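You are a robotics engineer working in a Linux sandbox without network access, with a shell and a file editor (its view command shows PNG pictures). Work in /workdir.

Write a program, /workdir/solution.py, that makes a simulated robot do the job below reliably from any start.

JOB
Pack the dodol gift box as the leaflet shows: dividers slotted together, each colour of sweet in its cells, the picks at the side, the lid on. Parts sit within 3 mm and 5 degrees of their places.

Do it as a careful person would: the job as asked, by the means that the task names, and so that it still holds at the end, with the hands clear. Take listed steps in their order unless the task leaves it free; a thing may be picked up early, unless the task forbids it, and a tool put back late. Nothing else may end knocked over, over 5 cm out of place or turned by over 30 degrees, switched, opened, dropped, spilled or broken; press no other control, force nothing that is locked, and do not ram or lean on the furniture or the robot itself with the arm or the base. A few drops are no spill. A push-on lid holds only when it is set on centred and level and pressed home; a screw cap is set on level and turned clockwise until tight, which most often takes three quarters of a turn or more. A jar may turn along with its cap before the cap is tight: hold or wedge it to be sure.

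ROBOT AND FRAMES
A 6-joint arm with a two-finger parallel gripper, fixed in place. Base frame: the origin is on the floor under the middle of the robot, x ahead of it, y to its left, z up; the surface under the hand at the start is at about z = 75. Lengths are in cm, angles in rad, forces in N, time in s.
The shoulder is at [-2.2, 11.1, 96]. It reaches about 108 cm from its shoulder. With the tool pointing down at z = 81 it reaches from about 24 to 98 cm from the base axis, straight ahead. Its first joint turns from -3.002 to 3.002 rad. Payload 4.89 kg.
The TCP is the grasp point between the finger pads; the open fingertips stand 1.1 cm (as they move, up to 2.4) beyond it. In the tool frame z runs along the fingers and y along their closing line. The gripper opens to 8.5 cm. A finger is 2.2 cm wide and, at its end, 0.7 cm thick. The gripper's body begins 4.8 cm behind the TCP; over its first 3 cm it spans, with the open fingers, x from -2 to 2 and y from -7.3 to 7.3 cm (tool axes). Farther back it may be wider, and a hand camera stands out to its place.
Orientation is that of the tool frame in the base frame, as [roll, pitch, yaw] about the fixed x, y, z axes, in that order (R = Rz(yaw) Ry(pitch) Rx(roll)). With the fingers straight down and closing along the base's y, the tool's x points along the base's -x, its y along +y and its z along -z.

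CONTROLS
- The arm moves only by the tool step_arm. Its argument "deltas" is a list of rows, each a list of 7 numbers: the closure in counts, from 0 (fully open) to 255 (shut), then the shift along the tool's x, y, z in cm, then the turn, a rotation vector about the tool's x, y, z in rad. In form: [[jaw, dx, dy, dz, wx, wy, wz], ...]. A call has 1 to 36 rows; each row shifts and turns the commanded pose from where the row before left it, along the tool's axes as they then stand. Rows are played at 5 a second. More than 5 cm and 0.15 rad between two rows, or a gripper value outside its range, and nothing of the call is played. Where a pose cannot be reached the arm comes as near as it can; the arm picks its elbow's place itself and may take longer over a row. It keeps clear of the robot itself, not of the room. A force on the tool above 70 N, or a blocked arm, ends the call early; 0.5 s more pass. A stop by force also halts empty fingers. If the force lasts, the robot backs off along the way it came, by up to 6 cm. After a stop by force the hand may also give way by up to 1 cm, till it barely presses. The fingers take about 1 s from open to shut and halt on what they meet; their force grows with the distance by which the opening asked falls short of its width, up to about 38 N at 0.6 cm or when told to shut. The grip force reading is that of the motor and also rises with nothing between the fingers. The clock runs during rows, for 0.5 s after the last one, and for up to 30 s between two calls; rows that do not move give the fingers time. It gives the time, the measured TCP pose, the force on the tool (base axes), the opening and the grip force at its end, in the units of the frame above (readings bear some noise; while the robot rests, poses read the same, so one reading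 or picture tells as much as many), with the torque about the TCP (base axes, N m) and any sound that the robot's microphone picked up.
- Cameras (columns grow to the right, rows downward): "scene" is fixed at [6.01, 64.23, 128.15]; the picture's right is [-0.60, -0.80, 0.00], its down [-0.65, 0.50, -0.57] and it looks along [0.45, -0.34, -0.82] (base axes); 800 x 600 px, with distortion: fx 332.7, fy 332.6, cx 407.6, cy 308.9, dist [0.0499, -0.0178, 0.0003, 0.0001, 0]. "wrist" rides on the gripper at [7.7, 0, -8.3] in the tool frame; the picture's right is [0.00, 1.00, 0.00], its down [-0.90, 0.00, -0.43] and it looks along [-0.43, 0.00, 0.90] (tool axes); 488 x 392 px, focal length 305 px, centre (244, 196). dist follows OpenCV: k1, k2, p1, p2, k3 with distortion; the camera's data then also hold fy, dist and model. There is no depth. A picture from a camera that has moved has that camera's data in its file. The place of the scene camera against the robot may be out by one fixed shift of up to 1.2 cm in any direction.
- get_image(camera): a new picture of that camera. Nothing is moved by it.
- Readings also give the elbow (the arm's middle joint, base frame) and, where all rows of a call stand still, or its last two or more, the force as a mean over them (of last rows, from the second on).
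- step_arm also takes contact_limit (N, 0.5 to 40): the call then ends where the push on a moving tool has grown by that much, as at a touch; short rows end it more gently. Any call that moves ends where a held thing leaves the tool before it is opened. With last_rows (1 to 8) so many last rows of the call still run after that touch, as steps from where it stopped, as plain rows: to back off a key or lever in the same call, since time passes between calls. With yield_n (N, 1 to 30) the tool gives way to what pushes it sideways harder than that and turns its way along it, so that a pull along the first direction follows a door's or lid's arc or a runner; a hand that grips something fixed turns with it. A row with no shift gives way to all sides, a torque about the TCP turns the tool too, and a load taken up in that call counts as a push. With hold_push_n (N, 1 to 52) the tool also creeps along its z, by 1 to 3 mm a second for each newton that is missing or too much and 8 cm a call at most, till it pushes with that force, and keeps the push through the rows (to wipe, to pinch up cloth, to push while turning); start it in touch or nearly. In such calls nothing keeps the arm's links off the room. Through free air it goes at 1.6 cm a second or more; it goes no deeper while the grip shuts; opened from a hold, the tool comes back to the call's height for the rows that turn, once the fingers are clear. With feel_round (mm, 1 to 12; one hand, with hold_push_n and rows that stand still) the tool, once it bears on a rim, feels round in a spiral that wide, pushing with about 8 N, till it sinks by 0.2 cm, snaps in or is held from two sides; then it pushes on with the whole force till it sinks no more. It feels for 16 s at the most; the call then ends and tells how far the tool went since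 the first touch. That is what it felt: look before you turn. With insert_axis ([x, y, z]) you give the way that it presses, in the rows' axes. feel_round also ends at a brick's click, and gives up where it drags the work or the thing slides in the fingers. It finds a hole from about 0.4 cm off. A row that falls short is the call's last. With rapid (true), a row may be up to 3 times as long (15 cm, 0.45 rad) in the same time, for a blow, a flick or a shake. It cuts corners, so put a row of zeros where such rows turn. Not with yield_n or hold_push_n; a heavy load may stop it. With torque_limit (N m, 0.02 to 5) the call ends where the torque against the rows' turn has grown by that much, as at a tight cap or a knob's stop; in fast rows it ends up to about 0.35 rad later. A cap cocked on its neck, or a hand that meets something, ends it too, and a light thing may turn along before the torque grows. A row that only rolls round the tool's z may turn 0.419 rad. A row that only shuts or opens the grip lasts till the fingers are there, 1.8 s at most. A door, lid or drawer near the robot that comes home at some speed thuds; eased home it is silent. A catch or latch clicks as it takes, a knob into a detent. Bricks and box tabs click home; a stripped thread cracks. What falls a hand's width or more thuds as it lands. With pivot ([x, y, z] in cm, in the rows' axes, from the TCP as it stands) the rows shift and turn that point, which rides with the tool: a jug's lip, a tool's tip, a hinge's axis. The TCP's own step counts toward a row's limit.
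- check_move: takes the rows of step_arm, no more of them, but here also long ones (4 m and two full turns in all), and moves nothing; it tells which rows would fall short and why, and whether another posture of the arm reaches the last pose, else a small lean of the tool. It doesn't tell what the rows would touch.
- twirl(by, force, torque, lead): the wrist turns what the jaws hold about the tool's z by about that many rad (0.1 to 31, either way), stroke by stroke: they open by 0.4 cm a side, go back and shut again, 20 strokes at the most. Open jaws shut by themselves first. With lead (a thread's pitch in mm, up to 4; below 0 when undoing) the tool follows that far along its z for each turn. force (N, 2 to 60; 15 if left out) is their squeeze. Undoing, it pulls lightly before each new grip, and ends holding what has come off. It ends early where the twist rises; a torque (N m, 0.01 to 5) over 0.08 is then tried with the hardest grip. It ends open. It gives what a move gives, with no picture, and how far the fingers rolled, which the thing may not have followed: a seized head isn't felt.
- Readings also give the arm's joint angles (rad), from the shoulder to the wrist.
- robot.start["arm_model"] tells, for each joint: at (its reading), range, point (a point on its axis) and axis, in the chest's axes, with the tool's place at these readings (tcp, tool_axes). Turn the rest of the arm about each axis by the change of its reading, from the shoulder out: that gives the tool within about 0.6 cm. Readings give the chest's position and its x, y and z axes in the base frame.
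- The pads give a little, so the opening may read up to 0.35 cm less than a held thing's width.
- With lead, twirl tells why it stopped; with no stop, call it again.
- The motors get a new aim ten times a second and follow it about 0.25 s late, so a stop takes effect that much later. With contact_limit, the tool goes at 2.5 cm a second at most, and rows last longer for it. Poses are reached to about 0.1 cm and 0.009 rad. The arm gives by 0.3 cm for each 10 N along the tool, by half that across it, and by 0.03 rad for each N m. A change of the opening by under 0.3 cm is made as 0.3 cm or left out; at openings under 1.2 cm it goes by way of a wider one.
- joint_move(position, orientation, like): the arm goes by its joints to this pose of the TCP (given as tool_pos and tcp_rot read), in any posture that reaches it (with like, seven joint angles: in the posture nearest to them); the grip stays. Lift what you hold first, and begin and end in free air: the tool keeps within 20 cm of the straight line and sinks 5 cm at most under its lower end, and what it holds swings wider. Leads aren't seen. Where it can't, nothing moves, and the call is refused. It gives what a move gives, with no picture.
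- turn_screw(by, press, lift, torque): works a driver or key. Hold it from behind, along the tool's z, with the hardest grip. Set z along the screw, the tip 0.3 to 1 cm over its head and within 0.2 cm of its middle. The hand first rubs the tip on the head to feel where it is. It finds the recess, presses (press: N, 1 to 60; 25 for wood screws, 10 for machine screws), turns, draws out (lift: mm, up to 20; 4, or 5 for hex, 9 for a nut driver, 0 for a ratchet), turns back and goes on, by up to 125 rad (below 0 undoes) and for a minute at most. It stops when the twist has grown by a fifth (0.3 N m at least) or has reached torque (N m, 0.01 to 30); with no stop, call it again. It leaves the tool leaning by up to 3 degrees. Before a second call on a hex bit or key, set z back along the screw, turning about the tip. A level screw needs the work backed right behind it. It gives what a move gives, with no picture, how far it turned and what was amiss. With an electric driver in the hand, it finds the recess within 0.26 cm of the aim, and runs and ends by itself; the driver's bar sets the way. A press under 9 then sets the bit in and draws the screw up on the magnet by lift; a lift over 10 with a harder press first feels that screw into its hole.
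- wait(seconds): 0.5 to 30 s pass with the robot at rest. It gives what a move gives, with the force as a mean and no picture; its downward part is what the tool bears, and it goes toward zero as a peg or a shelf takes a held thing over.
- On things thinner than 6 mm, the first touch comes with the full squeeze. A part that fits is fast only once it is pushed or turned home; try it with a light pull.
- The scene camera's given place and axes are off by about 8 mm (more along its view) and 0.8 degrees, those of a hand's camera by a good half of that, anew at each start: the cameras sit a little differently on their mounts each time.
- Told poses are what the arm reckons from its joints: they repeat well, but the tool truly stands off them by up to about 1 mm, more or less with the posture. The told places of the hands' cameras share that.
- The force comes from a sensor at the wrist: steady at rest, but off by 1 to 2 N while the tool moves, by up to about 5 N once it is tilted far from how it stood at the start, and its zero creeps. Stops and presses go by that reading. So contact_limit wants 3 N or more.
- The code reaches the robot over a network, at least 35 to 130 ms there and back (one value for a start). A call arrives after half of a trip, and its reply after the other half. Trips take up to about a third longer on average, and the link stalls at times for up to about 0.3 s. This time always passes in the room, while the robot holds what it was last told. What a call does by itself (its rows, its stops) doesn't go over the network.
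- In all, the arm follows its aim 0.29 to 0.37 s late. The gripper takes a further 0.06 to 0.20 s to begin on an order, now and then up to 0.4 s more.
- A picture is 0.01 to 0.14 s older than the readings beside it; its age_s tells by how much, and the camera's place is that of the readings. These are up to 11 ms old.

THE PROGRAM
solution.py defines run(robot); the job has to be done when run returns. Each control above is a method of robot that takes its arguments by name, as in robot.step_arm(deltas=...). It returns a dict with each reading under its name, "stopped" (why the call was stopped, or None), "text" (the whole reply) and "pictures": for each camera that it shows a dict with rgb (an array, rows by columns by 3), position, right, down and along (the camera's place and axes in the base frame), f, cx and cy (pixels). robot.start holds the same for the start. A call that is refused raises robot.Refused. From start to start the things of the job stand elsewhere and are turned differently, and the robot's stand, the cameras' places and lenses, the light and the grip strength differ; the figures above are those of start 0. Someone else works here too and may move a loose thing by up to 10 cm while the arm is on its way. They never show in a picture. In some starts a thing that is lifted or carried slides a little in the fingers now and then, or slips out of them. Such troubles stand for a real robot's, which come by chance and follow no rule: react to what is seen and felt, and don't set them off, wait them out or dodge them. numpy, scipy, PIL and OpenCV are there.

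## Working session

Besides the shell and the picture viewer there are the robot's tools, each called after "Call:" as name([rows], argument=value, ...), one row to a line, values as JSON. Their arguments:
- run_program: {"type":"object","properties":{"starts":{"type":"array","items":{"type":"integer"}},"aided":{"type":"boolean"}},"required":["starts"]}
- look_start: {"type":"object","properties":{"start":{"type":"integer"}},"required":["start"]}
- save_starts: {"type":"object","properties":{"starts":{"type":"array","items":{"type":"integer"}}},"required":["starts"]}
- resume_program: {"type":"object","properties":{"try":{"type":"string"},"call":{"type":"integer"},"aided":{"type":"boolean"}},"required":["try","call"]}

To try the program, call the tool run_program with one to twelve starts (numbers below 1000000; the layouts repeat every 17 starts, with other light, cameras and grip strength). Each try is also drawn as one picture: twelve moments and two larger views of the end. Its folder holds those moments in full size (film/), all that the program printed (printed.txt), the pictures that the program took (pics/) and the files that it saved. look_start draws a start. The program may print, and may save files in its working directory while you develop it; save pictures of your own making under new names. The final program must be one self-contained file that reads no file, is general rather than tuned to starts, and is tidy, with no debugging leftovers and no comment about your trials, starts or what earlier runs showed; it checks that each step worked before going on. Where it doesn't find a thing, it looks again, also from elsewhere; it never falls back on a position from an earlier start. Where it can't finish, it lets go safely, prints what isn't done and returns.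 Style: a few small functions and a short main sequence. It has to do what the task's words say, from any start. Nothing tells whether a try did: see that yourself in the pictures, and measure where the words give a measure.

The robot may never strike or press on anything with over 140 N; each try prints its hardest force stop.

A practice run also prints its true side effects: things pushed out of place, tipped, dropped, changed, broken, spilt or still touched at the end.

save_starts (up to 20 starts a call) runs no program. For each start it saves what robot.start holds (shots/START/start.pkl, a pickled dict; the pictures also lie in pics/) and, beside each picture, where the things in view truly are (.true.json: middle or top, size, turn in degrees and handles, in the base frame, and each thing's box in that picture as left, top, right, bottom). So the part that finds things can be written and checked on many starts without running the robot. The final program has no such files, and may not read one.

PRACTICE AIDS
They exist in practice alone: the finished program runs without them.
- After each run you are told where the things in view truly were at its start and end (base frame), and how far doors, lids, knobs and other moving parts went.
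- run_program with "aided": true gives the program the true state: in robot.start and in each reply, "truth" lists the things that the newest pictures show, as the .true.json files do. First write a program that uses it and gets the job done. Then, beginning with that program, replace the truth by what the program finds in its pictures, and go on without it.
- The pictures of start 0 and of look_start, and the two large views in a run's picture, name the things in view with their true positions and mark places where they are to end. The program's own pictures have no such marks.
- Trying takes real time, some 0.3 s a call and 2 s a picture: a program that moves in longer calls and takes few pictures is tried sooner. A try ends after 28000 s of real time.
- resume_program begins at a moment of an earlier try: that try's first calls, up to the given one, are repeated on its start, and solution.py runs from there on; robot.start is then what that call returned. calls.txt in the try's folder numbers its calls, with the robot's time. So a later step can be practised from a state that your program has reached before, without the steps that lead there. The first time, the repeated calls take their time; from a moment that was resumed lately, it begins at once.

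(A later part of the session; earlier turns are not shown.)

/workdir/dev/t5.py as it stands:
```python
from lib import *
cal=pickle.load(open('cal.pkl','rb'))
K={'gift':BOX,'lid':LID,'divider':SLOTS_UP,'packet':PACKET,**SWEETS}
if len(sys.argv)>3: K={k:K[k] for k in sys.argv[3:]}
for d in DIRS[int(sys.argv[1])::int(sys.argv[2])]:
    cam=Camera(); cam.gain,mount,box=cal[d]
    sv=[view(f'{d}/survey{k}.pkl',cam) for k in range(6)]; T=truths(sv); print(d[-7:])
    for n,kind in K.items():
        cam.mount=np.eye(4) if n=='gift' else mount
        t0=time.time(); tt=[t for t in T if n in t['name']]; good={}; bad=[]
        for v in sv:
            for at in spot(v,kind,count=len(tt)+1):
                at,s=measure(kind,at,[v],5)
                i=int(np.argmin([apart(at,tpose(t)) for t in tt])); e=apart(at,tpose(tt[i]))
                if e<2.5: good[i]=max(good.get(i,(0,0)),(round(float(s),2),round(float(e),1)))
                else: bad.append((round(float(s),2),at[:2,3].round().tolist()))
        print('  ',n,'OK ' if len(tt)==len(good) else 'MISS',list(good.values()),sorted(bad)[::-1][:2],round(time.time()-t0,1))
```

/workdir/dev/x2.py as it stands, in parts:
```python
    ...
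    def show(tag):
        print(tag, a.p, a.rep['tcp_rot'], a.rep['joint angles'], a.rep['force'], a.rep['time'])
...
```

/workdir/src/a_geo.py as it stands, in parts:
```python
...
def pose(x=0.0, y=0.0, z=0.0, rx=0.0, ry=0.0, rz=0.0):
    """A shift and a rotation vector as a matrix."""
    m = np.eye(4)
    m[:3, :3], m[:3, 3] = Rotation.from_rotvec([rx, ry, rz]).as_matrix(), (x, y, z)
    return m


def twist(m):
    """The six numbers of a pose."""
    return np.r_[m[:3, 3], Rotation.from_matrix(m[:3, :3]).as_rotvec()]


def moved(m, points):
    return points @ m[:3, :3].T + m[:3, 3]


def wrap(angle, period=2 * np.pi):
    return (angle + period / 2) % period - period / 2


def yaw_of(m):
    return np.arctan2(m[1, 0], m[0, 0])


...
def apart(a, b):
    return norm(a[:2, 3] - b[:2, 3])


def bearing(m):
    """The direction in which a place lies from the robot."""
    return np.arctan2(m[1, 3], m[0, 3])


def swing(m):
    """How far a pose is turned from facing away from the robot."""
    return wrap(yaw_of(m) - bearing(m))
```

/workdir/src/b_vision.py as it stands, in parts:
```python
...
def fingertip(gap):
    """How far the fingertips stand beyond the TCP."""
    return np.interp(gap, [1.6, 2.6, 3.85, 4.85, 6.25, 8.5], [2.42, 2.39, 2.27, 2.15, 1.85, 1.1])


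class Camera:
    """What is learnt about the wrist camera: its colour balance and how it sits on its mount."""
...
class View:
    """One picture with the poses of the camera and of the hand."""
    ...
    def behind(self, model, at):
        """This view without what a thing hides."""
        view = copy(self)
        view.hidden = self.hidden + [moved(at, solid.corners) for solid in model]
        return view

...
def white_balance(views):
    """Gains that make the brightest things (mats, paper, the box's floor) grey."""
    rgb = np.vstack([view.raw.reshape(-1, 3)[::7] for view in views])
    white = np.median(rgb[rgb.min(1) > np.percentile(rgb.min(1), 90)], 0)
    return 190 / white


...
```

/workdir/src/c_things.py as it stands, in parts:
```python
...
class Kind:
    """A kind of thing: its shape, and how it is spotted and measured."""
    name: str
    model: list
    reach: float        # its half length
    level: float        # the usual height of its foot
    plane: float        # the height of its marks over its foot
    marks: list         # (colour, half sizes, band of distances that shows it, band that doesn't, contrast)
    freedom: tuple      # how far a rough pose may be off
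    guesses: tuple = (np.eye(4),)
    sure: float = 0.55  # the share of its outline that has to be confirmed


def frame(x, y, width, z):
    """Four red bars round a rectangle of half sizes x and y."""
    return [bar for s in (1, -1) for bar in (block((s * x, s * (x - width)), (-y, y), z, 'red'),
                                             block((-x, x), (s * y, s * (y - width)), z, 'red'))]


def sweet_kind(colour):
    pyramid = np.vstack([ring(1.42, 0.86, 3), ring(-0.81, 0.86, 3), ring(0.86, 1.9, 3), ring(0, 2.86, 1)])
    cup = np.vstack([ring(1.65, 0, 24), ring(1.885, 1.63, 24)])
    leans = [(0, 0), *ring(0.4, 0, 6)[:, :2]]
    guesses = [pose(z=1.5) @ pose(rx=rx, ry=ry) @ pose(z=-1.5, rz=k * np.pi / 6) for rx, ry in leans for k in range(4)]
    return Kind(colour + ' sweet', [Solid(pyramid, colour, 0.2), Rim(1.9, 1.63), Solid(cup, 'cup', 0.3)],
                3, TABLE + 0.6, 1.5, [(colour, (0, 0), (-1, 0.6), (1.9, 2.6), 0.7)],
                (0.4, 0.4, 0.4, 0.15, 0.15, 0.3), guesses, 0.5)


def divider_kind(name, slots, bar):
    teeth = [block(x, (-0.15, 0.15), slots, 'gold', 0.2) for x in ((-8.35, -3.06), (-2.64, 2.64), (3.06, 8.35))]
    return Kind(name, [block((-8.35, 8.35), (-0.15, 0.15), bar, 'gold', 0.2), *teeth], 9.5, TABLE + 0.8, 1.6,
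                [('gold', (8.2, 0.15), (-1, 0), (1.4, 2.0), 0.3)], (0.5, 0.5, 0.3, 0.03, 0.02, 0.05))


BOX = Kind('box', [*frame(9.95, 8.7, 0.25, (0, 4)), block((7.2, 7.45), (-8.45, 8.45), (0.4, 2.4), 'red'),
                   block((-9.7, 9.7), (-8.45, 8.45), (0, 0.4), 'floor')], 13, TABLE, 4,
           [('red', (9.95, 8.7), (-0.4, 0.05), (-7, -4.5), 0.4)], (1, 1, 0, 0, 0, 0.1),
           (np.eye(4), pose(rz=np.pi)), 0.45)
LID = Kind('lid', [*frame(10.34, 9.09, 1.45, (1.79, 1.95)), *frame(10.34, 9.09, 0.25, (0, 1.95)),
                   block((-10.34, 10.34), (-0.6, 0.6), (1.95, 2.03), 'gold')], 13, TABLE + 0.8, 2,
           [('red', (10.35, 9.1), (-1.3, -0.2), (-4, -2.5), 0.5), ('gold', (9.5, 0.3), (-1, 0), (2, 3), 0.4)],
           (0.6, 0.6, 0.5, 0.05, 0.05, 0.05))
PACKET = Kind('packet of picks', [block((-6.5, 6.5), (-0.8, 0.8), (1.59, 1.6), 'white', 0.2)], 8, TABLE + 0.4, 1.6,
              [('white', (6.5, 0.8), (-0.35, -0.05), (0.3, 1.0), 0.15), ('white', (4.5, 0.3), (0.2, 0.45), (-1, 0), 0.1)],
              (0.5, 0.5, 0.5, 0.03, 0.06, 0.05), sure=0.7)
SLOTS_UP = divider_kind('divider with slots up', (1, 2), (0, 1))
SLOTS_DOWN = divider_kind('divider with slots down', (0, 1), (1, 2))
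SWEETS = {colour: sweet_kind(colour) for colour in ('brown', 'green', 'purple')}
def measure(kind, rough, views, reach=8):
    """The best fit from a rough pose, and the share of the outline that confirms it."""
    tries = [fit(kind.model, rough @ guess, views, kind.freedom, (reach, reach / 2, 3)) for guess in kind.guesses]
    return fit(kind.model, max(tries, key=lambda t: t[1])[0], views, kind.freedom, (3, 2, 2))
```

```bash
cd /workdir && python3 - <<'E'
p='src/c_things.py'; s=open(p).read()
s=s.replace("[(colour, (0, 0), (-1, 0.6), (1.9, 2.6), 0.7)]","[(colour, (0, 0), (-1, 0.9), (1.9, 2.6), 0.35)]")
s=s.replace("""[('white', (6.5, 0.8), (-0.35, -0.05), (0.3, 1.0), 0.15), ('white', (4.5, 0.3), (0.2, 0.45), (-1, 0), 0.1)],
              (0.5, 0.5, 0.5, 0.03, 0.06, 0.05), sure=0.7)""","""[('white', (6.5, 0.8), (-0.35, -0.05), (0.2, 0.7), 0.15), ('white', (3.8, 0.3), (0.2, 0.45), (-1, 0), 0.1)],
              (0.5, 0.5, 0.5, 0.03, 0.06, 0.05), [pose(x, y) for x in (-2, 0, 2) for y in (-1.1, 0, 1.1)], 0.75)""")
s=s.replace("(0.5, 0.5, 0.3, 0.03, 0.02, 0.05))","(0.5, 0.5, 0.3, 0.03, 0.02, 0.05),\n                [pose(x) for x in (-1.5, 0, 1.5)], 0.62)")
open(p,'w').write(s)
p='dev/t5.py'; s=open(p).read()
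s=s.replace("count=len(tt)+1","count=len(tt)+2")
open(p,'w').write(s)
E
cd dev && (OMP_NUM_THREADS=1 python3 t5.py 0 2 packet brown purple > o1.txt & OMP_NUM_THREADS=1 python3 t5.py 1 2 packet brown purple > o2.txt; wait); cat o1.txt o2.txt | grep -v -E "^_?s?tart" | sort -k1,1 -s | cut -c1-130
```

```text
   brown OK  [(0.62, 0.4), (0.73, 0.3), (0.68, 0.2)] [(0.33, [66.0, -9.0]), (0.33, [63.0, -27.0])] 6.3
   brown OK  [(0.7, 0.1), (0.67, 0.1), (0.69, 0.3)] [(0.43, [95.0, -6.0]), (0.39, [65.0, -3.0])] 6.2
   brown OK  [(0.71, 0.1), (0.66, 0.3), (0.74, 0.2)] [(0.4, [80.0, -7.0]), (0.37, [80.0, -7.0])] 6.8
   brown OK  [(0.64, 0.6), (0.67, 0.4), (0.68, 0.6)] [(0.4, [75.0, -11.0]), (0.34, [75.0, 8.0])] 6.5
   brown OK  [(0.68, 0.4), (0.76, 0.4), (0.7, 1.0)] [(0.44, [53.0, 87.0]), (0.43, [66.0, -7.0])] 5.5
   brown OK  [(0.75, 0.1), (0.66, 0.5), (0.65, 0.5)] [(0.39, [65.0, -7.0]), (0.37, [65.0, -6.0])] 6.1
   brown OK  [(0.75, 0.1), (0.78, 0.2), (0.7, 0.2)] [(0.47, [68.0, -15.0]), (0.45, [66.0, -21.0])] 6.1
   brown OK  [(0.72, 0.6), (0.7, 0.3), (0.7, 0.1)] [(0.4, [72.0, -15.0]), (0.4, [60.0, 47.0])] 6.3
   brown OK  [(0.75, 0.1), (0.73, 0.2), (0.74, 0.1)] [(0.46, [70.0, -7.0]), (0.41, [86.0, -14.0])] 6.6
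   brown OK  [(0.64, 0.6), (0.64, 0.7), (0.66, 0.5)] [(0.44, [74.0, -26.0]), (0.38, [76.0, -19.0])] 6.7
   brown OK  [(0.65, 0.3), (0.67, 0.4), (0.68, 0.4)] [(0.35, [75.0, -11.0]), (0.35, [74.0, -31.0])] 6.5
   brown OK  [(0.74, 0.7), (0.71, 0.3), (0.73, 0.4)] [(0.47, [77.0, 10.0]), (0.44, [76.0, -9.0])] 6.2
   brown OK  [(0.67, 0.3), (0.68, 0.3), (0.66, 0.2)] [(0.39, [71.0, -13.0]), (0.38, [72.0, -13.0])] 6.3
   brown OK  [(0.74, 0.1), (0.68, 0.2), (0.7, 0.6)] [(0.42, [64.0, -0.0]), (0.41, [65.0, -5.0])] 6.0
   brown OK  [(0.67, 0.4), (0.65, 0.9), (0.7, 0.4)] [(0.43, [66.0, -2.0]), (0.42, [67.0, -12.0])] 6.4
   packet OK  [(0.99, 0.2)] [(0.65, [59.0, 6.0]), (0.61, [78.0, -1.0])] 4.3
   packet OK  [(0.97, 0.3)] [(0.61, [51.0, 2.0]), (0.53, [79.0, 8.0])] 4.4
   packet OK  [(0.99, 0.3)] [(0.74, [88.0, 37.0]), (0.72, [86.0, 50.0])] 4.3
   packet OK  [(0.97, 0.4)] [(0.99, [72.0, 18.0]), (0.67, [75.0, -10.0])] 4.0
   packet OK  [(0.81, 0.8)] [(0.63, [62.0, 5.0]), (0.6, [62.0, 5.0])] 4.0
   packet OK  [(0.98, 0.3)] [(0.71, [59.0, 20.0]), (0.64, [59.0, 21.0])] 4.0
   packet OK  [(0.97, 0.2)] [(0.6, [67.0, 18.0]), (0.58, [79.0, 7.0])] 4.2
   packet OK  [(0.98, 0.3)] [(0.59, [83.0, 12.0]), (0.59, [81.0, 13.0])] 4.1
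   packet OK  [(0.99, 0.2)] [(0.91, [80.0, 30.0]), (0.82, [74.0, 38.0])] 4.3
   packet OK  [(0.97, 0.4)] [(0.69, [73.0, -23.0]), (0.66, [72.0, -24.0])] 4.2
   packet OK  [(0.99, 0.3)] [(0.64, [69.0, -12.0]), (0.61, [67.0, 4.0])] 4.3
   packet OK  [(1.0, 0.2)] [(0.85, [71.0, 23.0]), (0.77, [89.0, 14.0])] 4.1
   packet OK  [(0.99, 0.1)] [(0.66, [67.0, 4.0]), (0.64, [53.0, 88.0])] 4.0
   packet OK  [(1.0, 0.2)] [(0.84, [90.0, 24.0]), (0.67, [79.0, 60.0])] 4.1
   packet OK  [(0.96, 0.4)] [(0.68, [51.0, 15.0]), (0.64, [85.0, 3.0])] 4.4
   purple OK  [(0.71, 0.4), (0.69, 0.0), (0.55, 0.6)] [(0.47, [102.0, 13.0])] 2.3
   purple OK  [(0.73, 0.6), (0.69, 0.4), (0.69, 0.3)] [(0.5, [103.0, 13.0])] 2.3
   purple OK  [(0.74, 0.8), (0.67, 0.2), (0.65, 0.5)] [] 1.6
   purple OK  [(0.62, 0.5), (0.57, 0.5), (0.64, 0.5)] [] 2.1
   purple OK  [(0.74, 0.5), (0.67, 0.2), (0.28, 1.6)] [(0.48, [105.0, 26.0])] 2.2
   purple OK  [(0.73, 0.3), (0.73, 0.7), (0.73, 0.5)] [(0.47, [103.0, 16.0])] 2.1
   purple OK  [(0.88, 0.1), (0.77, 0.1), (0.73, 0.3)] [(0.56, [103.0, 12.0])] 2.3
   purple OK  [(0.73, 0.3), (0.76, 0.6), (0.72, 0.1)] [] 2.0
   purple OK  [(0.74, 0.1), (0.77, 0.5), (0.73, 0.7)] [] 2.1
   purple OK  [(0.71, 0.2), (0.65, 0.4), (0.63, 0.3)] [] 1.6
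   purple OK  [(0.67, 0.3), (0.75, 0.9), (0.63, 0.2)] [] 2.1
   purple OK  [(0.7, 0.6), (0.72, 0.5), (0.72, 0.3)] [] 2.3
   purple OK  [(0.63, 0.2), (0.68, 0.2), (0.58, 0.2)] [] 1.8
   purple OK  [(0.82, 0.9), (0.78, 0.1), (0.6, 0.1)] [(0.53, [106.0, 15.0])] 2.2
   purple OK  [(0.75, 0.4), (0.7, 0.2), (0.72, 0.6)] [(0.48, [104.0, 29.0])] 2.5
```

```bash
cd /workdir && ls runs/009_start19/pics | head -6; cat runs/009_start19/pics/*wrist.json | head -c 600; echo; head -5 runs/009_start19/calls.txt; df -h /workdir | tail -1; du -sh runs
cat > src/d_arm.py <<'E'

# ---------------------------------------------------------------- the arm

FLIP = pose(ry=np.pi)       # from the hand's frame to the tool's, and back


class Mishap(Exception):
    """A step went wrong and has to be begun again."""


def path(start, goal, step=3.0):
    """Hand poses up to a goal. While the hand turns it draws in, clear of the leaflet."""
    first, last = (np.r_[m[:3, 3], twist(pose(rz=-yaw_of(m)) @ m)[3:], bearing(m) + swing(m)] for m in (start, goal))
    way = last - first
    count = int(max(norm(way[:3]) / step, norm(way[3:]) / 0.09)) + 1
    bow = abs(way[6]) * np.interp(max(first[0], last[0]), (50, 65), (0, 4))
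    for t in np.arange(1, count + 1) / count:
        x, y, z, *lean, yaw = first + t * way
        yield pose(x - bow * np.sin(np.pi * t), y, z, rz=yaw) @ pose(0, 0, 0, *lean)


class Arm:
    """Moves the hand to poses in the base frame and takes pictures."""

    def __init__(self, robot):
        self.robot, self.camera, self.jaw = robot, Camera(), 0
        self.read(robot.start)

    def read(self, reply):
        tool = pose(*reply['tool_pos'])
        tool[:3, :3] = Rotation.from_euler('xyz', reply['tcp_rot']).as_matrix()
        self.hand, self.gap = tool @ FLIP, reply['finger_gap']
        self.holding = reply['grasp_force'] > 3 and self.gap > 0.15

    def rows(self, poses):
        tools = [m @ FLIP for m in (self.hand, *poses)]
        return [[self.jaw, *twist(inv(a) @ b).tolist()] for a, b in zip(tools, tools[1:])]

    def play(self, poses, **options):
        """Go through the poses; tells whether nothing stopped the hand."""
        rows = self.rows(poses)
        for k in range(0, len(rows), 36):
            reply = self.robot.step_arm(deltas=rows[k:k + 36], **options)
            self.read(reply)
            if reply['stopped']:
                return False
        return True

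    def reaches(self, goal):
        rows = self.rows(path(self.hand, goal, 8))
        return len(rows) <= 36 and 'every row is in reach' in self.robot.check_move(deltas=rows)['text']

    def go(self, goal):
        if not self.play(path(self.hand, goal)):
            raise Mishap('a move was stopped')

    def feel(self, goal, force=4.0):
        """Go slowly and stop at a touch; returns how far short of the goal the hand is."""
        self.play(path(self.hand, goal, 0.3), contact_limit=force)
        return norm(goal[:3, 3] - self.hand[:3, 3])

    def settle(self, goal, off):
        """Come to a pose exactly. The joints stick in tiny moves, so it is neared from all sides in turn."""
        for k in range(8):
            aside = goal @ pose(0.25 * np.cos(2.4 * k), 0.25 * np.sin(2.4 * k), 0.1, rz=0.02 * (-1) ** k)
            if not self.play([*path(self.hand, aside), aside, goal]):
                raise Mishap('a move was stopped')
            if off(self.hand) < 1:
                break

    def grip(self, jaw):
        self.jaw = jaw
        self.play([self.hand])

    def look(self):
        return View(self.robot.get_image(camera='wrist')['pictures']['wrist'], self.hand, self.gap, self.camera)
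E
```

```text
000_scene.json
000_scene.png
000_wrist.json
000_wrist.png
003_wrist.json
003_wrist.png
{"position": [22.64, 56.61, 115.95], "right": [-0.0018, 1.0, 0.0014], "down": [0.9026, 0.001, 0.4305], "along": [0.4305, 0.002, -0.9026], "f": 305.1, "cx": 244.0, "cy": 196.0, "age_s": 0.04}{"position": [34.25, 51.98, 120.3], "right": [-0.002, 1.0, 0.0023], "down": [0.9033, 0.0009, 0.4292], "along": [0.4292, 0.0029, -0.9033], "f": 305.1, "cx": 244.0, "cy": 196.0, "age_s": 0.038}{"position": [34.1, 17.98, 120.31], "right": [-0.0019, 1.0, 0.0048], "down": [0.9022, -0.0003, 0.4312], "along": [0.4312, 0.0052, -0.9022], "f": 305.1, "cx": 244.0, "cy": 196.0, "age_s": 0.053}{"position": [34.12, -14.0
1 1.2 s step_arm
2 2.3 s step_arm
3 2.4 s get_image
4 4.5 s step_arm
5 4.6 s get_image
/dev/vda        252G  2.1G   80G   3% /
641M	runs
```

```bash
cd /workdir && python3 - <<'E'
p='src/d_arm.py'; s=open(p).read()
s=s.replace("if not self.play(path(self.hand, goal)):","if not self.play([*path(self.hand, goal), goal, goal]):")
s=s.replace("aside, goal]):","aside, goal, goal]):")
open(p,'w').write(s)
p='src/c_things.py'; s=open(p).read()
s=s.replace('''    model: list
    reach: float        # its half length
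''','''    model: list
    half: tuple         # its half length and half width
    reach: float        # the radius of its template
''')
s=s.replace("                3, TABLE + 0.6, 1.5,","                (1.9, 1.9), 3, TABLE + 0.6, 1.5,")
s=s.replace("*teeth], 9.5,","*teeth], (8.35, 0.15), 9.5,")
s=s.replace("'floor')], 13,","'floor')], (9.95, 8.7), 13,")
s=s.replace("'gold')], 13,","'gold')], (10.34, 9.09), 13,")
s=s.replace("'white', 0.2)], 8,","'white', 0.2)], (6.5, 0.8), 8,")
s=s.replace('''that has to be confirmed
''','''that has to be confirmed

    def distance(self, at, point):
        """How far a point lies beside such a thing."""
        return norm(np.maximum(abs(moved(inv(at), point)[:2]) - self.half, 0))
''')
open(p,'w').write(s)
E
cat > src/e_plan.py <<'E'

# ---------------------------------------------------------------- the leaflet

@dataclass
class Hold:
    """How a kind of thing is held and set in."""
    jaws: tuple         # closures to approach, to hold and to let go
    width: float        # its width between the fingers
    tips: float         # the height of the fingertips over its foot
    back: float         # the hand is so far off its middle, to show its near end to the camera
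    turns: int          # the number of turns in which it looks the same
    slide: tuple        # how far it may have slid in the fingers
    play: tuple         # how exactly its ends are lined up, along and across it
    drop: float         # it is let go so far over its seat
    press: float = 0.0  # or pressed home with this force


@dataclass
class Step:
    kind: Kind
    hold: Hold
    place: np.ndarray               # in the frame of the box, whose x points to the side channel
    fingers: np.ndarray = None      # how the fingers stand to it, if not square

    def grips(self):
        """The hand's two poses in the thing's frame."""
        hold, stand = self.hold, np.eye(4) if self.fingers is None else self.fingers
        return [stand @ pose(rz=turn) @ pose(-hold.back, 0, hold.tips + fingertip(hold.width)) for turn in (0, np.pi)]


BY_FACES = Hold((195, 255, 215), 0.3, 0.85, 0.8, 2, (0.3, 0.05, 0, 0, 0, 0.005), (0.05, 0.04), 0.1)
BY_CUP = Hold((115, 152, 137), 3.8, 1.15, 0, 3, (0.3, 0.1, 0.3, 0.05, 0.15, 0.1), (0.06, 0.07), 1.0)
BY_SIDES = Hold((150, 217, 190), 1.6, 1.0, 0, 2, (0.3, 0.1, 0.1, 0, 0.02, 0.01), (0.08, 0.08), 2.75)
BY_TAB = Hold((170, 255, 170), 0.6, 2.6, 1.2, 2, (0.3, 0.1, 0.2, 0.01, 0.02, 0.01), (0.06, 0.07), 0, 10)
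GRID, PITCH, FLOOR, RIM = -1.25, 5.715, 0.4, 4.0
CELLS = {'brown': ((-1, 1), (0, 0), (1, -1)), 'green': ((0, 1), (1, 0), (-1, -1)), 'purple': ((1, 1), (-1, 0), (0, -1))}


def sweet_step(colour, i, j):
    """The fingers stand where the cell has no high wall; in a corner they stand aslant."""
    fingers = pose(rz=np.pi / 2) if i >= 0 else pose(rz=-j * np.pi / 4) @ pose(0.45 * abs(j))
    return Step(SWEETS[colour], BY_CUP, pose(GRID + i * PITCH, j * PITCH, FLOOR), fingers)


STEPS = [*(Step(SLOTS_UP, BY_FACES, pose(GRID, s * PITCH / 2, FLOOR)) for s in (1, -1)),
         *(Step(SLOTS_DOWN, BY_FACES, pose(GRID + s * PITCH / 2, 0, FLOOR, rz=np.pi / 2)) for s in (1, -1)),
         *(sweet_step(colour, i, j) for colour, cells in CELLS.items() for i, j in cells),
         Step(PACKET, BY_SIDES, pose(8.575, 0, FLOOR, rz=np.pi / 2)),
         Step(LID, BY_TAB, pose(0, 0, 2.35))]
E
cat > src/f_job.py <<'E'

# ---------------------------------------------------------------- finding things

LOOKOUTS = ((34, 52, 0), (34, 18, 0), (34, -16, 0), (60, -16, 0.15), (60, 18, 0.15), (58, 50, 0.2))
LEANS = (0, 0.15, 0.3, 0.45, 0.6)


def raised(m, height):
    return pose(z=height) @ m


def facing_out(m, z):
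    """A level pose at the place of another that faces away from the robot."""
    return pose(m[0, 3], m[1, 3], z, rz=bearing(m))


def sightings(kind, views, count):
    """Where things of a kind seem to be, and how surely; the surest first."""
    kept = []
    found = [measure(kind, rough, [view], 5) for view in views for rough in spot(view, kind, count=count + 1)]
    for at, sure in sorted(found, key=lambda f: -f[1]):
        if sure > 0.25 and all(kind.distance(other, at[:3, 3]) > 1.5 for other, _ in kept):
            kept.append((at, sure))
    return kept[:count + 1]


class Bench:
    """What the pictures have shown of the table."""

    def __init__(self, arm):
        self.arm, self.box, self.loose, self.packed, self.rounds = arm, None, [], [], 0

    def survey(self):
        """Look the whole table over, each time from other places."""
        arm, views = self.arm, []
        arm.grip(0)
        shift, turn = ((0, 0), (6, 0.3), (3, -0.3))[self.rounds % 3]
        for x, y, lean in LOOKOUTS:
            arm.go(pose(x + shift, y, TABLE + 37, rz=turn) @ pose(ry=-lean))
            views.append(arm.look())
        self.rounds += 1
        if self.box is None:
            arm.camera.gain = white_balance(views)
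        lids = sightings(LID, views, 1)[:1]
        boxes = [at for at, _ in sightings(BOX, views, 2) if all(apart(at, lid) > 9 for lid, _ in lids)]
        if not boxes:
            raise Mishap('the box is not to be seen')
        if self.box is None:
            self.calibrate(boxes[0])
        elif apart(self.box, boxes[0]) > 1.5:
            self.box = boxes[0]
        self.loose = [(LID, *seen) for seen in lids]
        for kind, count in ((SLOTS_UP, 4), (PACKET, 2), *((sweet, 3) for sweet in SWEETS.values())):
            self.loose += [(kind, at, sure) for at, sure in sightings(kind, views, count) if not self.is_packed(at)]

    def is_packed(self, at):
        return any(apart(at, self.box @ step.place) < 1.2 for step in self.packed)

    def calibrate(self, rough):
        """Learn how the camera sits on the hand, from four views of the box."""
        arm, views = self.arm, []
        for yaw, height, ahead in ((0, 19, 0), (-1.4, 17, 1), (1.4, 17, 1), (0.5, 24, 3)):
            arm.go(pose(*rough[:2, 3], TABLE + height, rz=yaw) @ pose(ahead))
            views.append(arm.look())
        box, _ = measure(BOX, rough, views[:1], 30)
        box, sure = fit(BOX.model, box, views, (2, 2, 0, 0, 0, 0.1), (25, 20, 12, 8, 4, 2, 2), (0.6,) * 3 + (0.015,) * 3)
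        if sure < 0.6:
            arm.camera.mount = np.eye(4)
            raise Mishap('the box could not be measured')
        self.box = box

    def track_box(self, view):
        """Measure the box anew, since it is light and gets nudged."""
        for reaches in ((8, 4, 2, 2), (30, 20, 10, 5, 2, 2)):
            box, sure = fit(BOX.model, self.box, [view], (0.5, 0.5, 0, 0, 0, 0.03), reaches)
            if sure > 0.3:
                self.box = box
                return
        raise Mishap('the box is not where it was')

    def inspect(self, kind, rough):
        """Look at a thing from near by and from its side; gives its pose and the view."""
        arm, height = self.arm, 8 + kind.reach
        middle = facing_out(rough, TABLE)
        if kind.reach > 4:
            middle = middle @ pose(rz=wrap(swing(rough) + np.pi / 2, np.pi))
        arm.grip(0)
        arm.go(first_in_reach(arm, [middle @ pose(ry=-lean) @ pose(-height / 4, 0, height) for lean in LEANS]))
        view = arm.look()
        rivals = (SLOTS_UP, SLOTS_DOWN) if kind in (SLOTS_UP, SLOTS_DOWN) else (kind,)
        found = [(*measure(rival, start, [view], 12), rival) for rival in rivals
                 for start in (rough, *spot(view, kind, rough, 2, 1))]
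        at, sure, rival = max(found, key=lambda f: f[1])
        return (at, view) if sure > kind.sure and rival is kind else None

    def find(self, kind):
        """A loose thing of this kind, the nearest of the surest first."""
        listed = SLOTS_UP if kind is SLOTS_DOWN else kind
        for entry in sorted((e for e in self.loose if e[0] is listed), key=lambda e: (e[2] < kind.sure, e[1][0, 3])):
            seen = self.inspect(kind, entry[1])
            if seen:
                self.loose = [e for e in self.loose if e is not entry]
                return seen
        raise Mishap(f'no {kind.name} was found')

    def room(self, point):
        """How far a point lies from everything known."""
        things = [(BOX, self.box), *((kind, at) for kind, at, sure in self.loose if sure > kind.sure)]
        return min(kind.distance(at, point) for kind, at in things)

    def free_spot(self):
        spots = [pose(x, y, TABLE) for x in range(38, 56, 3) for y in range(0, 32, 3)]
        return facing_out(max(spots, key=lambda m: self.room(m[:3, 3])), TABLE)


def first_in_reach(arm, poses):
    for m in poses:
        if arm.reaches(m):
            return m
    raise Mishap('it is out of reach')


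# ---------------------------------------------------------------- picking

def ways_to_take(bench, step, at):
    """Hand poses that take a thing, each with the thing's pose in the hand; the handiest first."""
    ways = []
    for k, grip in product(range(step.hold.turns), step.grips()):
        hand = at @ pose(rz=2 * np.pi * k / step.hold.turns) @ grip
        room = min(bench.room(moved(hand, np.array([0, side * (step.hold.width / 2 + 1.2), 0]))) for side in (1, -1))
        cost = swing(hand) ** 2 + swing(bench.box @ step.place @ grip) ** 2 + 6 * max(1.5 - room, 0)
        ways.append((cost, hand, inv(grip)))
    ways = [way[1:] for way in sorted(ways, key=lambda way: way[0])]
    if step.hold is BY_CUP:
        rim = at @ pose(z=1.6)
        hands = [facing_out(rim, rim[2, 3]) @ pose(ry=-lean) @ pose(z=1.8) for lean in LEANS[1:]]
        ways += [(hand, inv(hand) @ at) for hand in hands]
    return ways


def in_hand(arm, step, held, view):
    """The thing's pose in the hand, as a picture shows it."""
    if not arm.holding:
        raise Mishap(f'the {step.kind.name} is not in the fingers')
    at, sure = fit(step.kind.model, view.hand @ held, [view], step.hold.slide, (24, 12, 6, 3, 2))
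    if sure < 0.35:
        raise Mishap(f'the {step.kind.name} is not to be seen in the fingers')
    return inv(view.hand) @ at


def pick(bench, step):
    """Take a loose thing and lift it; gives its pose in the hand."""
    arm, kind = bench.arm, step.kind
    at, view = bench.find(kind)
    ways = ways_to_take(bench, step, at)
    hand = first_in_reach(arm, [hand for hand, _ in ways])
    held = next(held for way, held in ways if way is hand)
    arm.jaw = step.hold.jaws[0]
    arm.go(hand @ pose(z=8))
    views = [view, arm.look()]
    at, _ = fit(kind.model, hand @ held, views, kind.freedom, (12, 6, 3, 2, 2))
    if fit(kind.model, at, views[1:], (0.02,) * 2 + (0,) * 4, (3,))[1] < 0.35:
        raise Mishap(f'the {kind.name} is no longer there')
    hand = at @ inv(held)
    arm.go(hand @ pose(z=5))
    if arm.feel(hand) > 0.5:
        raise Mishap(f'the fingers met something beside the {kind.name}')
    arm.grip(step.hold.jaws[1])
    if not arm.holding or abs(arm.gap - step.hold.width) > 0.4:
        raise Mishap(f'the fingers missed the {kind.name}')
    arm.go(hand @ pose(z=8))
    return in_hand(arm, step, held, arm.look())


# ---------------------------------------------------------------- placing

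def set_down(arm, step, held, at):
    """Stand the held thing on the table and let go."""
    hand = at @ inv(held)
    arm.go(raised(hand, 8))
    arm.go(raised(hand, 3))
    arm.feel(raised(hand, -0.2))
    arm.grip(step.hold.jaws[0])
    arm.go(arm.hand @ pose(z=8))


def line_up(bench, step, held):
    """Bring the held thing exactly over its place, just over the rim; gives its pose in the hand."""
    arm, kind = bench.arm, step.kind
    for _ in range(5):
        view = arm.look()
        held = in_hand(arm, step, held, view)
        bench.track_box(view.behind(kind.model, view.hand @ held))
        over = raised(bench.box @ step.place, RIM + 0.5 - step.place[2, 3])

        def off(hand):
            x, y, z, _, _, turn = abs(twist(inv(over) @ hand @ held))
            return max(x / step.hold.play[0], (y + turn * kind.half[0]) / step.hold.play[1], z / 0.3)

        if off(arm.hand) < 1.2:
            break
        arm.settle(over @ inv(held), off)
    return held


def place(bench, step, held):
    """Set the held thing into its place and let go."""
    arm, hold = bench.arm, step.hold
    arm.go(raised(bench.box @ step.place @ inv(held), RIM + 3.5 - step.place[2, 3]))
    for _ in range(6):
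        held = line_up(bench, step, held)
        start = arm.hand
        depth = (start @ held)[2, 3] - TABLE - step.place[2, 3] - hold.drop
        if arm.feel(raised(start, -depth)) < 0.6:
            break
        arm.go(start)
    else:
        raise Mishap(f'the {step.kind.name} does not go in')
    if hold.press:
        arm.feel(raised(arm.hand, -1), hold.press)
    arm.grip(hold.jaws[2])
    arm.go(raised(arm.hand, 8))


def check(bench, step):
    """See that a thing sits in its place."""
    view, kind = bench.arm.look(), step.kind
    if kind is not LID:
        bench.track_box(view)
    at, sure = fit(kind.model, bench.box @ step.place, [view], (0.5, 0.5, 0, 0, 0, 0.1), (16, 8, 4, 2, 2))
    x, y, _, _, _, turn = twist(inv(bench.box @ step.place) @ at)
    if sure < 0.35 or np.hypot(x, y) > 0.27 or abs(turn) > np.radians(4.5):
        raise Mishap(f'the {kind.name} does not sit right')


# ---------------------------------------------------------------- the job

def pack(bench, step):
    """One step of the leaflet. A sweet that is held askew is first stood down and taken anew."""
    held = pick(bench, step)
    if min(norm(twist(held @ grip)[3:]) for grip in step.grips()) > 0.14 and step.hold is BY_CUP:
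        spot = bench.free_spot() @ pose(rz=yaw_of(held))
        set_down(bench.arm, step, held, spot)
        bench.loose.append((step.kind, spot, 1))
        held = pick(bench, step)
    place(bench, step, held)
    check(bench, step)
    bench.packed.append(step)


def run(robot):
    arm = Arm(robot)
    bench = Bench(arm)
    lost = True
    for step in STEPS:
        for _ in range(3):
            try:
                if lost:
                    bench.survey()
                lost = False
                pack(bench, step)
                break
            except Mishap as mishap:
                print(f'Trying again: {mishap}.')
                lost = True
                arm.grip(step.hold.jaws[2])
                arm.play(path(arm.hand, raised(arm.hand, 8)))
        else:
            print('Not done:', ', '.join(step.kind.name for step in STEPS[len(bench.packed):]))
            break
    arm.play(path(arm.hand, pose(40, 15, TABLE + 30)))
E
cat > dev/wrap.py <<'E'

# ================================================================ dev logging
import pickle as _pk, time as _tm, traceback as _tb, sys as _sys
_LOG=open('log.txt','w'); _VIEWS=[]; _EV=[]; _N=[0]; _T=[0.0]
def _p(*a):
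    print(f'[{_N[0]}]',*a,file=_LOG,flush=True)
def _f(m):
    t=twist(m); return '('+' '.join(f'{v:.2f}' for v in t[:3])+' | '+' '.join(f'{v:.1f}' for v in np.degrees(t[3:]))+')'
class _Proxy:
    def __init__(s,r): s.r=r; s.start=r.start; s.Refused=r.Refused; s.truth=None
    def __getattr__(s,n):
        f=getattr(s.r,n)
        def g(**k):
            _N[0]+=1; rep=f(**k); s.last=rep
            if rep.get('stopped'): _p('  STOP',rep['stopped'][:110],rep.get('tool_pos'),'F',rep.get('force'),'T',rep.get('wrist_torque'),'gap',rep.get('finger_gap'))
            for l in rep.get('text','').split('\n'):
                if 'sound' in l or 'hear' in l: _p('  SOUND',l)
            return rep
        return g
_look=Arm.look
def _look2(s):
    v=_look(s); v.n=_N[0]; v.truth=s.robot.last.get('truth')
    _VIEWS.append(dict(n=v.n,hand=v.hand,gap=s.gap,told=v.told,truth=v.truth,by=_sys._getframe(1).f_code.co_name,mount=s.camera.mount,gain=s.camera.gain)); return v
Arm.look=_look2
_fit=fit
def _name(model):
    return next((k.name for k in (BOX,LID,PACKET,SLOTS_UP,SLOTS_DOWN,*SWEETS.values()) if k.model is model),'?')
def fit(model,at,views,*a,**k):
    r=_fit(model,at,views,*a,**k); by=_sys._getframe(1).f_code.co_name
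    up=_sys._getframe(2).f_code.co_name
    if by!='measure' or (up=='inspect' and a[1]==(3,2,2)):
        _p('  fit',by,_name(model),[v.n for v in views],f'{r[1]:.2f}','moved',_f(inv(at)@r[0]),'at',_f(r[0]) if by in('measure','calibrate') else '')
        _EV.append(dict(n=_N[0],by=by,name=_name(model),views=[v.n for v in views],init=at,at=r[0],sure=r[1]))
    return r
def _trace(o,n,show=lambda a,r:''):
    f=getattr(o,n) if o else globals()[n]
    def g(*a,**k):
        try: r=f(*a,**k)
        except Mishap as m:
            if not getattr(m,'told',0): _p('MISHAP in',n,m); m.told=1
            raise
        s=show(a,r)
        if s: _p(n,s)
        return r
    if o: setattr(o,n,g)
    else: globals()[n]=g
_trace(Arm,'feel',lambda a,r:f'short {r:.2f} z {a[0].hand[2,3]-75:.2f} F {a[0].robot.last["force"]}')
_trace(Arm,'grip',lambda a,r:f'{a[1]} gap {a[0].gap} {a[0].robot.last["grasp_force"]}N' if a[1] in(255,152,217) else '')
_trace(Arm,'settle',lambda a,r:f'off {a[2](a[0].hand):.2f}')
_trace(Bench,'survey',lambda a,r:'; '.join(f'{k.name[:7]} {m[0,3]:.0f},{m[1,3]:.0f} {s:.2f}' for k,m,s in a[0].loose)+' mount '+_f(a[0].arm.camera.mount))
_trace(None,'pick',lambda a,r:f'{a[1].kind.name} held '+_f(r))
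_trace(None,'pack',lambda a,r:f'DONE {a[1].kind.name} ===========')
_run=run
def run(robot):
    t=_tm.time()
    try: _run(_Proxy(robot))
    except BaseException:
        _p(_tb.format_exc()); raise
    finally:
        _p('real',round(_tm.time()-t)); _pk.dump(dict(views=_VIEWS,ev=_EV),open('log.pkl','wb'))
E
cat > mk.sh <<'E'
#!/bin/sh
cd /workdir; if [ "$1" = final ]; then cat src/*.py > solution.py; else cat src/*.py dev/wrap.py > solution.py; fi; python3 -c "import solution" && wc -l solution.py
E
chmod +x mk.sh && ./mk.sh
```

```text
834 solution.py
```

Call:
run_program(starts=[0], aided=true)

```text
start 0: the program ran to its end; ended at 775 s after 384 calls; force stops 0; side effects: none; picture: runs/011_start0/film.png
truly, at the start (base frame, cm): red gift box middle [61.3, 11.0, 77.0], turned -87.0 degrees; slotted card divider middle [46.5, 43.7, 76.8], turned -90.0 degrees; slotted card divider middle [50.5, 43.7, 76.8], turned -90.0 degrees; slotted card divider middle [54.5, 43.7, 76.8], turned -90.0 degrees; slotted card divider middle [58.5, 43.7, 76.8], turned -90.0 degrees; brown soursop sweet middle [73.6, 52.1, 77.3], turned -19.0 degrees; brown soursop sweet middle [64.0, 52.2, 77.3], turned 51.0 degrees; brown soursop sweet middle [51.7, -9.7, 77.3], turned -90.0 degrees; green pandan sweet middle [72.0, 39.4, 77.3], turned 148.0 degrees; green pandan sweet middle [66.1, 45.5, 77.3], turned -10.0 degrees; green pandan sweet middle [39.5, -18.3, 76.5], turned 147.0 degrees; purple yam sweet middle [70.2, 26.3, 76.5], turned -41.0 degrees; purple yam sweet middle [64.0, 35.2, 77.3], turned 145.0 degrees; purple yam sweet middle [46.5, -28.3, 77.3], turned 148.0 degrees; bamboo pick packet middle [37.3, -1.8, 75.8], turned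 -132.0 degrees; window lid middle [66.7, -15.0, 77.9], turned -90.0 degrees
truly, at the end (base frame, cm): red gift box middle [61.4, 11.0, 77.0], turned -87.0 degrees; slotted card divider middle [64.2, 12.5, 76.4], turned -86.0 degrees; slotted card divider middle [58.5, 12.1, 76.4], turned -86.0 degrees; slotted card divider middle [61.5, 9.5, 76.4], turned -177.0 degrees; slotted card divider middle [61.1, 15.1, 76.4], turned -177.0 degrees; brown soursop sweet middle [61.3, 12.2, 76.9], turned -84.0 degrees; brown soursop sweet middle [66.7, 18.3, 76.9], turned 35.0 degrees; brown soursop sweet middle [54.4, 12.6, 76.7], turned 166.0 degrees; green pandan sweet middle [72.0, 39.4, 77.3], turned 148.0 degrees; green pandan sweet middle [66.1, 45.5, 77.3], turned -10.0 degrees; green pandan sweet middle [39.5, -18.3, 76.5], turned 147.0 degrees; purple yam sweet middle [70.2, 26.3, 76.5], turned -41.0 degrees; purple yam sweet middle [64.0, 35.2, 77.3], turned 145.0 degrees; purple yam sweet middle [46.5, -28.3, 77.3], turned 148.0 degrees; bamboo pick packet middle [37.3, -1.8, 75.8], turned -132.0 degrees; window lid middle [66.7, -15.0, 77.9], turned -90.0 degrees
Trying again: a move was stopped.
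Trying again: a move was stopped.
Trying again: a move was stopped.
Trying again: a move was stopped.
Trying again: no brown sweet was found.
Trying again: no brown sweet was found.
Trying again: no brown sweet was found.
Not done: brown sweet, green sweet, green sweet, green sweet, purple sweet, purple sweet, purple sweet, packet of picks, lid
```

```bash
cd /workdir && wc -l src/*.py | tail -7; cut -c1-200 runs/011_start0/log.txt | grep -v "fit measure" | head -120
```

```text
   63 src/a_geo.py
  250 src/b_vision.py
   65 src/c_things.py
   76 src/d_arm.py
   49 src/e_plan.py
  271 src/f_job.py
  774 total
[21]   fit calibrate box [15, 17, 19, 21] 0.94 moved (-0.43 0.26 0.00 | 0.0 0.0 -0.2) at (61.27 10.90 75.00 | 0.0 0.0 -86.8)
[21] survey lid 66,-16 0.92; divider 59,43 0.87; divider 55,44 0.83; divider 47,43 0.80; divider 51,43 0.79; divider 67,-13 0.62; packet  37,-2 1.00; packet  79,-2 0.58; packet  56,2 0.55; brown s 74,
[28]   fit pick divider with slots up [25, 28] 0.91 moved (-0.02 -0.03 0.05 | -0.2 -0.5 -0.2) at 
[28]   fit pick divider with slots up [28] 0.92 moved (-0.01 0.00 0.00 | 0.0 -0.0 -0.0) at 
[30] feel short 0.08 z 4.01 F [0.2, -0.5, -0.6]
[31] grip 255 gap 0.29 33.1N
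[33]   fit in_hand divider with slots up [33] 0.79 moved (0.02 -0.03 -0.00 | 0.0 0.0 -0.1) at 
[33] pick divider with slots up held (0.78 0.03 -3.27 | -0.0 -0.0 179.9)
[35]   fit in_hand divider with slots up [35] 0.84 moved (-0.00 -0.01 0.00 | 0.0 0.0 -0.1) at 
[35]   fit track_box box [35] 0.89 moved (-0.03 0.00 0.00 | 0.0 0.0 -0.0) at 
[43] settle off 1.53
[44]   fit in_hand divider with slots up [44] 0.84 moved (0.03 0.01 0.00 | -0.0 0.0 -0.1) at 
[44]   fit track_box box [44] 0.77 moved (0.06 -0.00 0.00 | 0.0 0.0 0.0) at 
[52] settle off 0.93
[53]   fit in_hand divider with slots up [53] 0.83 moved (-0.00 0.01 0.00 | 0.0 -0.0 -0.1) at 
[53]   fit track_box box [53] 0.82 moved (-0.03 0.01 0.00 | 0.0 0.0 -0.1) at 
[54] feel short 0.06 z 3.83 F [-0.1, -0.3, 0.7]
[57]   fit track_box box [57] 0.86 moved (0.02 -0.03 0.00 | 0.0 0.0 0.1) at 
[57]   fit check divider with slots up [57] 0.94 moved (-0.02 0.01 0.00 | 0.0 0.0 -0.0) at 
[57] pack DONE divider with slots up ===========
[64]   fit pick divider with slots up [61, 64] 0.91 moved (-0.01 -0.01 0.05 | 0.4 0.1 0.0) at 
[64]   fit pick divider with slots up [64] 0.79 moved (-0.01 -0.00 0.00 | -0.0 0.0 0.0) at 
[66] feel short 0.03 z 4.05 F [0.0, 0.4, -0.7]
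[67] grip 255 gap 0.29 32.6N
[69]   fit in_hand divider with slots up [69] 0.79 moved (-0.09 -0.03 0.00 | 0.0 0.0 -0.1) at 
[69] pick divider with slots up held (0.89 0.03 -3.27 | -0.0 0.0 179.9)
[71]   fit in_hand divider with slots up [71] 0.81 moved (0.04 -0.01 -0.00 | 0.0 -0.0 -0.1) at 
[71]   fit track_box box [71] 0.85 moved (0.01 0.04 0.00 | 0.0 0.0 -0.1) at 
[73] settle off 0.75
[74]   fit in_hand divider with slots up [74] 0.83 moved (-0.02 -0.02 0.00 | 0.0 0.0 -0.0) at 
[74]   fit track_box box [74] 0.78 moved (-0.02 -0.01 0.00 | 0.0 0.0 -0.1) at 
[77] settle off 0.61
[78]   fit in_hand divider with slots up [78] 0.82 moved (0.01 0.02 0.00 | 0.0 -0.0 0.1) at 
[78]   fit track_box box [78] 0.74 moved (0.02 -0.00 0.00 | 0.0 0.0 0.0) at 
[79] feel short 0.10 z 3.86 F [-0.4, -0.6, -0.4]
[82]   fit track_box box [82] 0.87 moved (0.02 0.04 0.00 | 0.0 0.0 0.1) at 
[82]   fit check divider with slots up [82] 0.94 moved (-0.05 0.04 0.00 | 0.0 0.0 -0.1) at 
[82] pack DONE divider with slots up ===========
[89]   fit pick divider with slots down [86, 89] 0.91 moved (0.02 -0.00 -0.01 | -0.1 0.4 -0.2) at 
[89]   fit pick divider with slots down [89] 0.91 moved (0.01 -0.00 0.00 | 0.0 -0.0 0.0) at 
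[91] feel short 0.15 z 4.08 F [0.0, -0.9, -0.2]
[92] grip 255 gap 0.29 33.1N
[94]   fit in_hand divider with slots down [94] 0.76 moved (0.02 0.01 0.00 | -0.0 0.0 -0.1) at 
[94] pick divider with slots down held (0.82 0.01 -3.27 | -0.0 0.0 -0.1)
[95]   STOP stopped in row 8: the held thing left the tool; the commanded pose is now the measured one [52.91, 28.02, 86.42] F [-0.4, 0.1, -0.7] T [-0.02, -0.06, -0.01] gap 0.0
[95] MISHAP in pack a move was stopped
[110] survey lid 67,-15 0.91; divider 59,43 0.87; divider 53,33 0.86; divider 67,-17 0.55; packet  37,-2 0.99; packet  61,4 0.70; packet  87,20 0.67; brown s 52,-10 0.67; brown s 64,52 0.66; brown s 7
[117]   fit pick divider with slots down [114, 117] 0.94 moved (0.01 -0.00 -0.00 | -0.0 -0.0 0.0) at 
[117]   fit pick divider with slots down [117] 0.84 moved (0.00 -0.00 0.00 | -0.0 -0.0 0.0) at 
[119] feel short 0.09 z 4.12 F [0.3, 0.0, 0.0]
[120] grip 255 gap 0.29 33.2N
[122]   fit in_hand divider with slots down [122] 0.79 moved (-0.04 -0.03 -0.00 | 0.0 -0.0 -0.2) at 
[122] pick divider with slots down held (0.76 -0.03 -3.27 | 0.0 -0.0 -0.2)
[124]   fit in_hand divider with slots down [124] 0.81 moved (0.00 -0.08 0.00 | 0.0 0.0 0.3) at 
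[124]   fit track_box box [124] 0.90 moved (-0.05 -0.02 0.00 | 0.0 0.0 0.0) at 
[127] settle off 0.96
[128]   fit in_hand divider with slots down [128] 0.78 moved (0.12 -0.05 0.00 | -0.0 0.0 -0.2) at 
[128]   fit track_box box [128] 0.91 moved (0.01 -0.03 0.00 | 0.0 0.0 -0.0) at 
[129] settle off 0.75
[130]   fit in_hand divider with slots down [130] 0.77 moved (-0.09 -0.00 0.00 | -0.0 0.0 -0.1) at 
[130]   fit track_box box [130] 0.80 moved (0.02 0.02 0.00 | 0.0 0.0 0.0) at 
[137] settle off 0.82
[138]   fit in_hand divider with slots down [138] 0.78 moved (0.09 0.05 0.00 | 0.0 -0.0 0.2) at 
[138]   fit track_box box [138] 0.89 moved (-0.04 0.00 0.00 | 0.0 0.0 0.0) at 
[141] settle off 0.69
[142]   fit in_hand divider with slots down [142] 0.75 moved (-0.07 -0.05 0.00 | -0.0 -0.0 -0.1) at 
[142]   fit track_box box [142] 0.80 moved (0.03 -0.02 0.00 | 0.0 0.0 -0.0) at 
[143] settle off 0.59
[144]   STOP stopped in row 4: the force on the tool changed by as much as was asked; the commanded pose now lies on the ro [60.61, 9.33, 82.13] F [0.0, -0.3, -0.5] T [0.02, 0.03, -0.01] gap 0.29
[144] feel short 3.36 z 7.13 F [0.0, -0.3, -0.5]
[146]   fit in_hand divider with slots down [146] 0.77 moved (0.05 -0.00 0.00 | 0.0 -0.0 -0.1) at 
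[146]   fit track_box box [146] 0.90 moved (-0.00 0.04 0.00 | 0.0 0.0 0.0) at 
[147] settle off 0.56
[148]   fit in_hand divider with slots down [148] 0.77 moved (-0.05 0.01 0.00 | -0.0 0.0 0.0) at 
[148]   fit track_box box [148] 0.84 moved (-0.01 0.03 0.00 | 0.0 0.0 -0.1) at 
[156] settle off 1.64
[157]   fit in_hand divider with slots down [157] 0.80 moved (0.07 -0.02 0.00 | -0.0 0.0 -0.1) at 
[157]   fit track_box box [157] 0.91 moved (-0.01 -0.02 0.00 | 0.0 0.0 0.0) at 
[158] settle off 0.80
[159]   fit in_hand divider with slots down [159] 0.80 moved (-0.09 0.01 0.00 | 0.0 -0.0 0.0) at 
[159]   fit track_box box [159] 0.85 moved (-0.00 -0.01 0.00 | 0.0 0.0 -0.0) at 
[167] settle off 1.35
[168]   fit in_hand divider with slots down [168] 0.76 moved (-0.00 -0.01 0.00 | -0.0 -0.0 -0.0) at 
[168]   fit track_box box [168] 0.80 moved (-0.01 0.01 0.00 | 0.0 0.0 0.0) at 
[169] settle off 0.69
[170]   STOP stopped in row 4: the force on the tool changed by as much as was asked; the commanded pose now lies on the ro [60.71, 9.4, 82.16] F [0.8, -0.2, -1.0] T [0.01, 0.12, 0.0] gap 0.29
[170] feel short 3.39 z 7.16 F [0.8, -0.2, -1.0]
[172]   fit in_hand divider with slots down [172] 0.76 moved (0.01 -0.00 0.00 | 0.0 -0.0 0.0) at 
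[172]   fit track_box box [172] 0.89 moved (0.03 0.08 0.00 | 0.0 0.0 0.1) at 
[173] feel short 0.05 z 3.79 F [1.0, 0.3, -0.6]
[176]   fit track_box box [176] 0.87 moved (-0.00 -0.00 0.00 | 0.0 0.0 -0.0) at 
[176]   fit check divider with slots down [176] 0.89 moved (-0.04 0.03 0.00 | 0.0 0.0 0.0) at 
[176] pack DONE divider with slots down ===========
[183]   fit pick divider with slots down [180, 183] 0.92 moved (0.01 -0.00 0.01 | -0.2 0.1 -0.1) at 
[183]   fit pick divider with slots down [183] 0.92 moved (0.01 -0.00 0.00 | 0.0 -0.0 -0.0) at 
[185] feel short 0.08 z 4.08 F [1.2, 0.0, -0.1]
[186] grip 255 gap 0.29 33.0N
[187]   STOP stopped in row 4: the held thing left the tool; the commanded pose is now the measured one [58.42, 42.9, 86.98] F [0.4, -0.3, -1.0] T [0.04, 0.07, 0.0] gap 0.0
[187] MISHAP in pick a move was stopped
[202] survey lid 67,-15 0.91; divider 58,43 0.83; divider 68,-10 0.58; packet  37,-2 0.99; packet  61,4 0.71; brown s 52,-10 0.75; brown s 64,52 0.67; brown s 74,52 0.63; brown s 67,-6 0.41; green s 7
[209]   fit pick divider with slots down [206, 209] 0.92 moved (0.00 0.01 0.05 | -0.4 -0.5 0.3) at 
[209]   fit pick divider with slots down [209] 0.91 moved (0.01 -0.00 0.00 | 0.0 -0.0 -0.0) at 
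[211] feel short 0.09 z 3.94 F [1.2, -0.1, -1.1]
[212] grip 255 gap 0.29 32.6N
[214]   fit in_hand divider with slots down [214] 0.76 moved (0.00 -0.00 0.00 | -0.0 -0.0 -0.0) at 
[214] pick divider with slots down held (0.80 -0.00 -3.27 | -0.0 -0.0 -0.0)
[216]   fit in_hand divider with slots down [216] 0.80 moved (0.06 -0.13 -0.00 | 0.0 0.0 -0.1) at 
[216]   fit track_box box [216] 0.93 moved (0.01 -0.01 0.00 | 0.0 0.0 0.1) at 
[221] settle off 0.89
[222]   fit in_hand divider with slots down [222] 0.79 moved (-0.08 -0.00 -0.00 | -0.0 -0.0 -0.1) at 
[222]   fit track_box box [222] 0.86 moved (-0.00 0.00 0.00 | 0.0 0.0 -0.0) at 
[224] settle off 0.87
[225]   fit in_hand divider with slots down [225] 0.80 moved (0.06 -0.01 0.00 | -0.0 0.0 0.0) at 
[225]   fit track_box box [225] 0.78 moved (-0.01 -0.01 0.00 | 0.0 0.0 -0.1) at 
[227] settle off 0.75
[228]   fit in_hand divider with slots down [228] 0.74 moved (-0.03 0.02 0.00 | -0.0 -0.0 0.0) at 
[228]   fit track_box box [228] 0.83 moved (-0.00 0.02 0.00 | 0.0 0.0 0.1) at 
[229] feel short 0.13 z 3.88 F [0.5, 0.0, 0.0]
[232]   fit track_box box [232] 0.93 moved (0.01 -0.02 0.00 | 0.0 0.0 0.0) at 
[232]   fit check divider with slots down [232] 0.81 moved (-0.06 0.00 0.00 | 0.0 0.0 0.0) at 
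```

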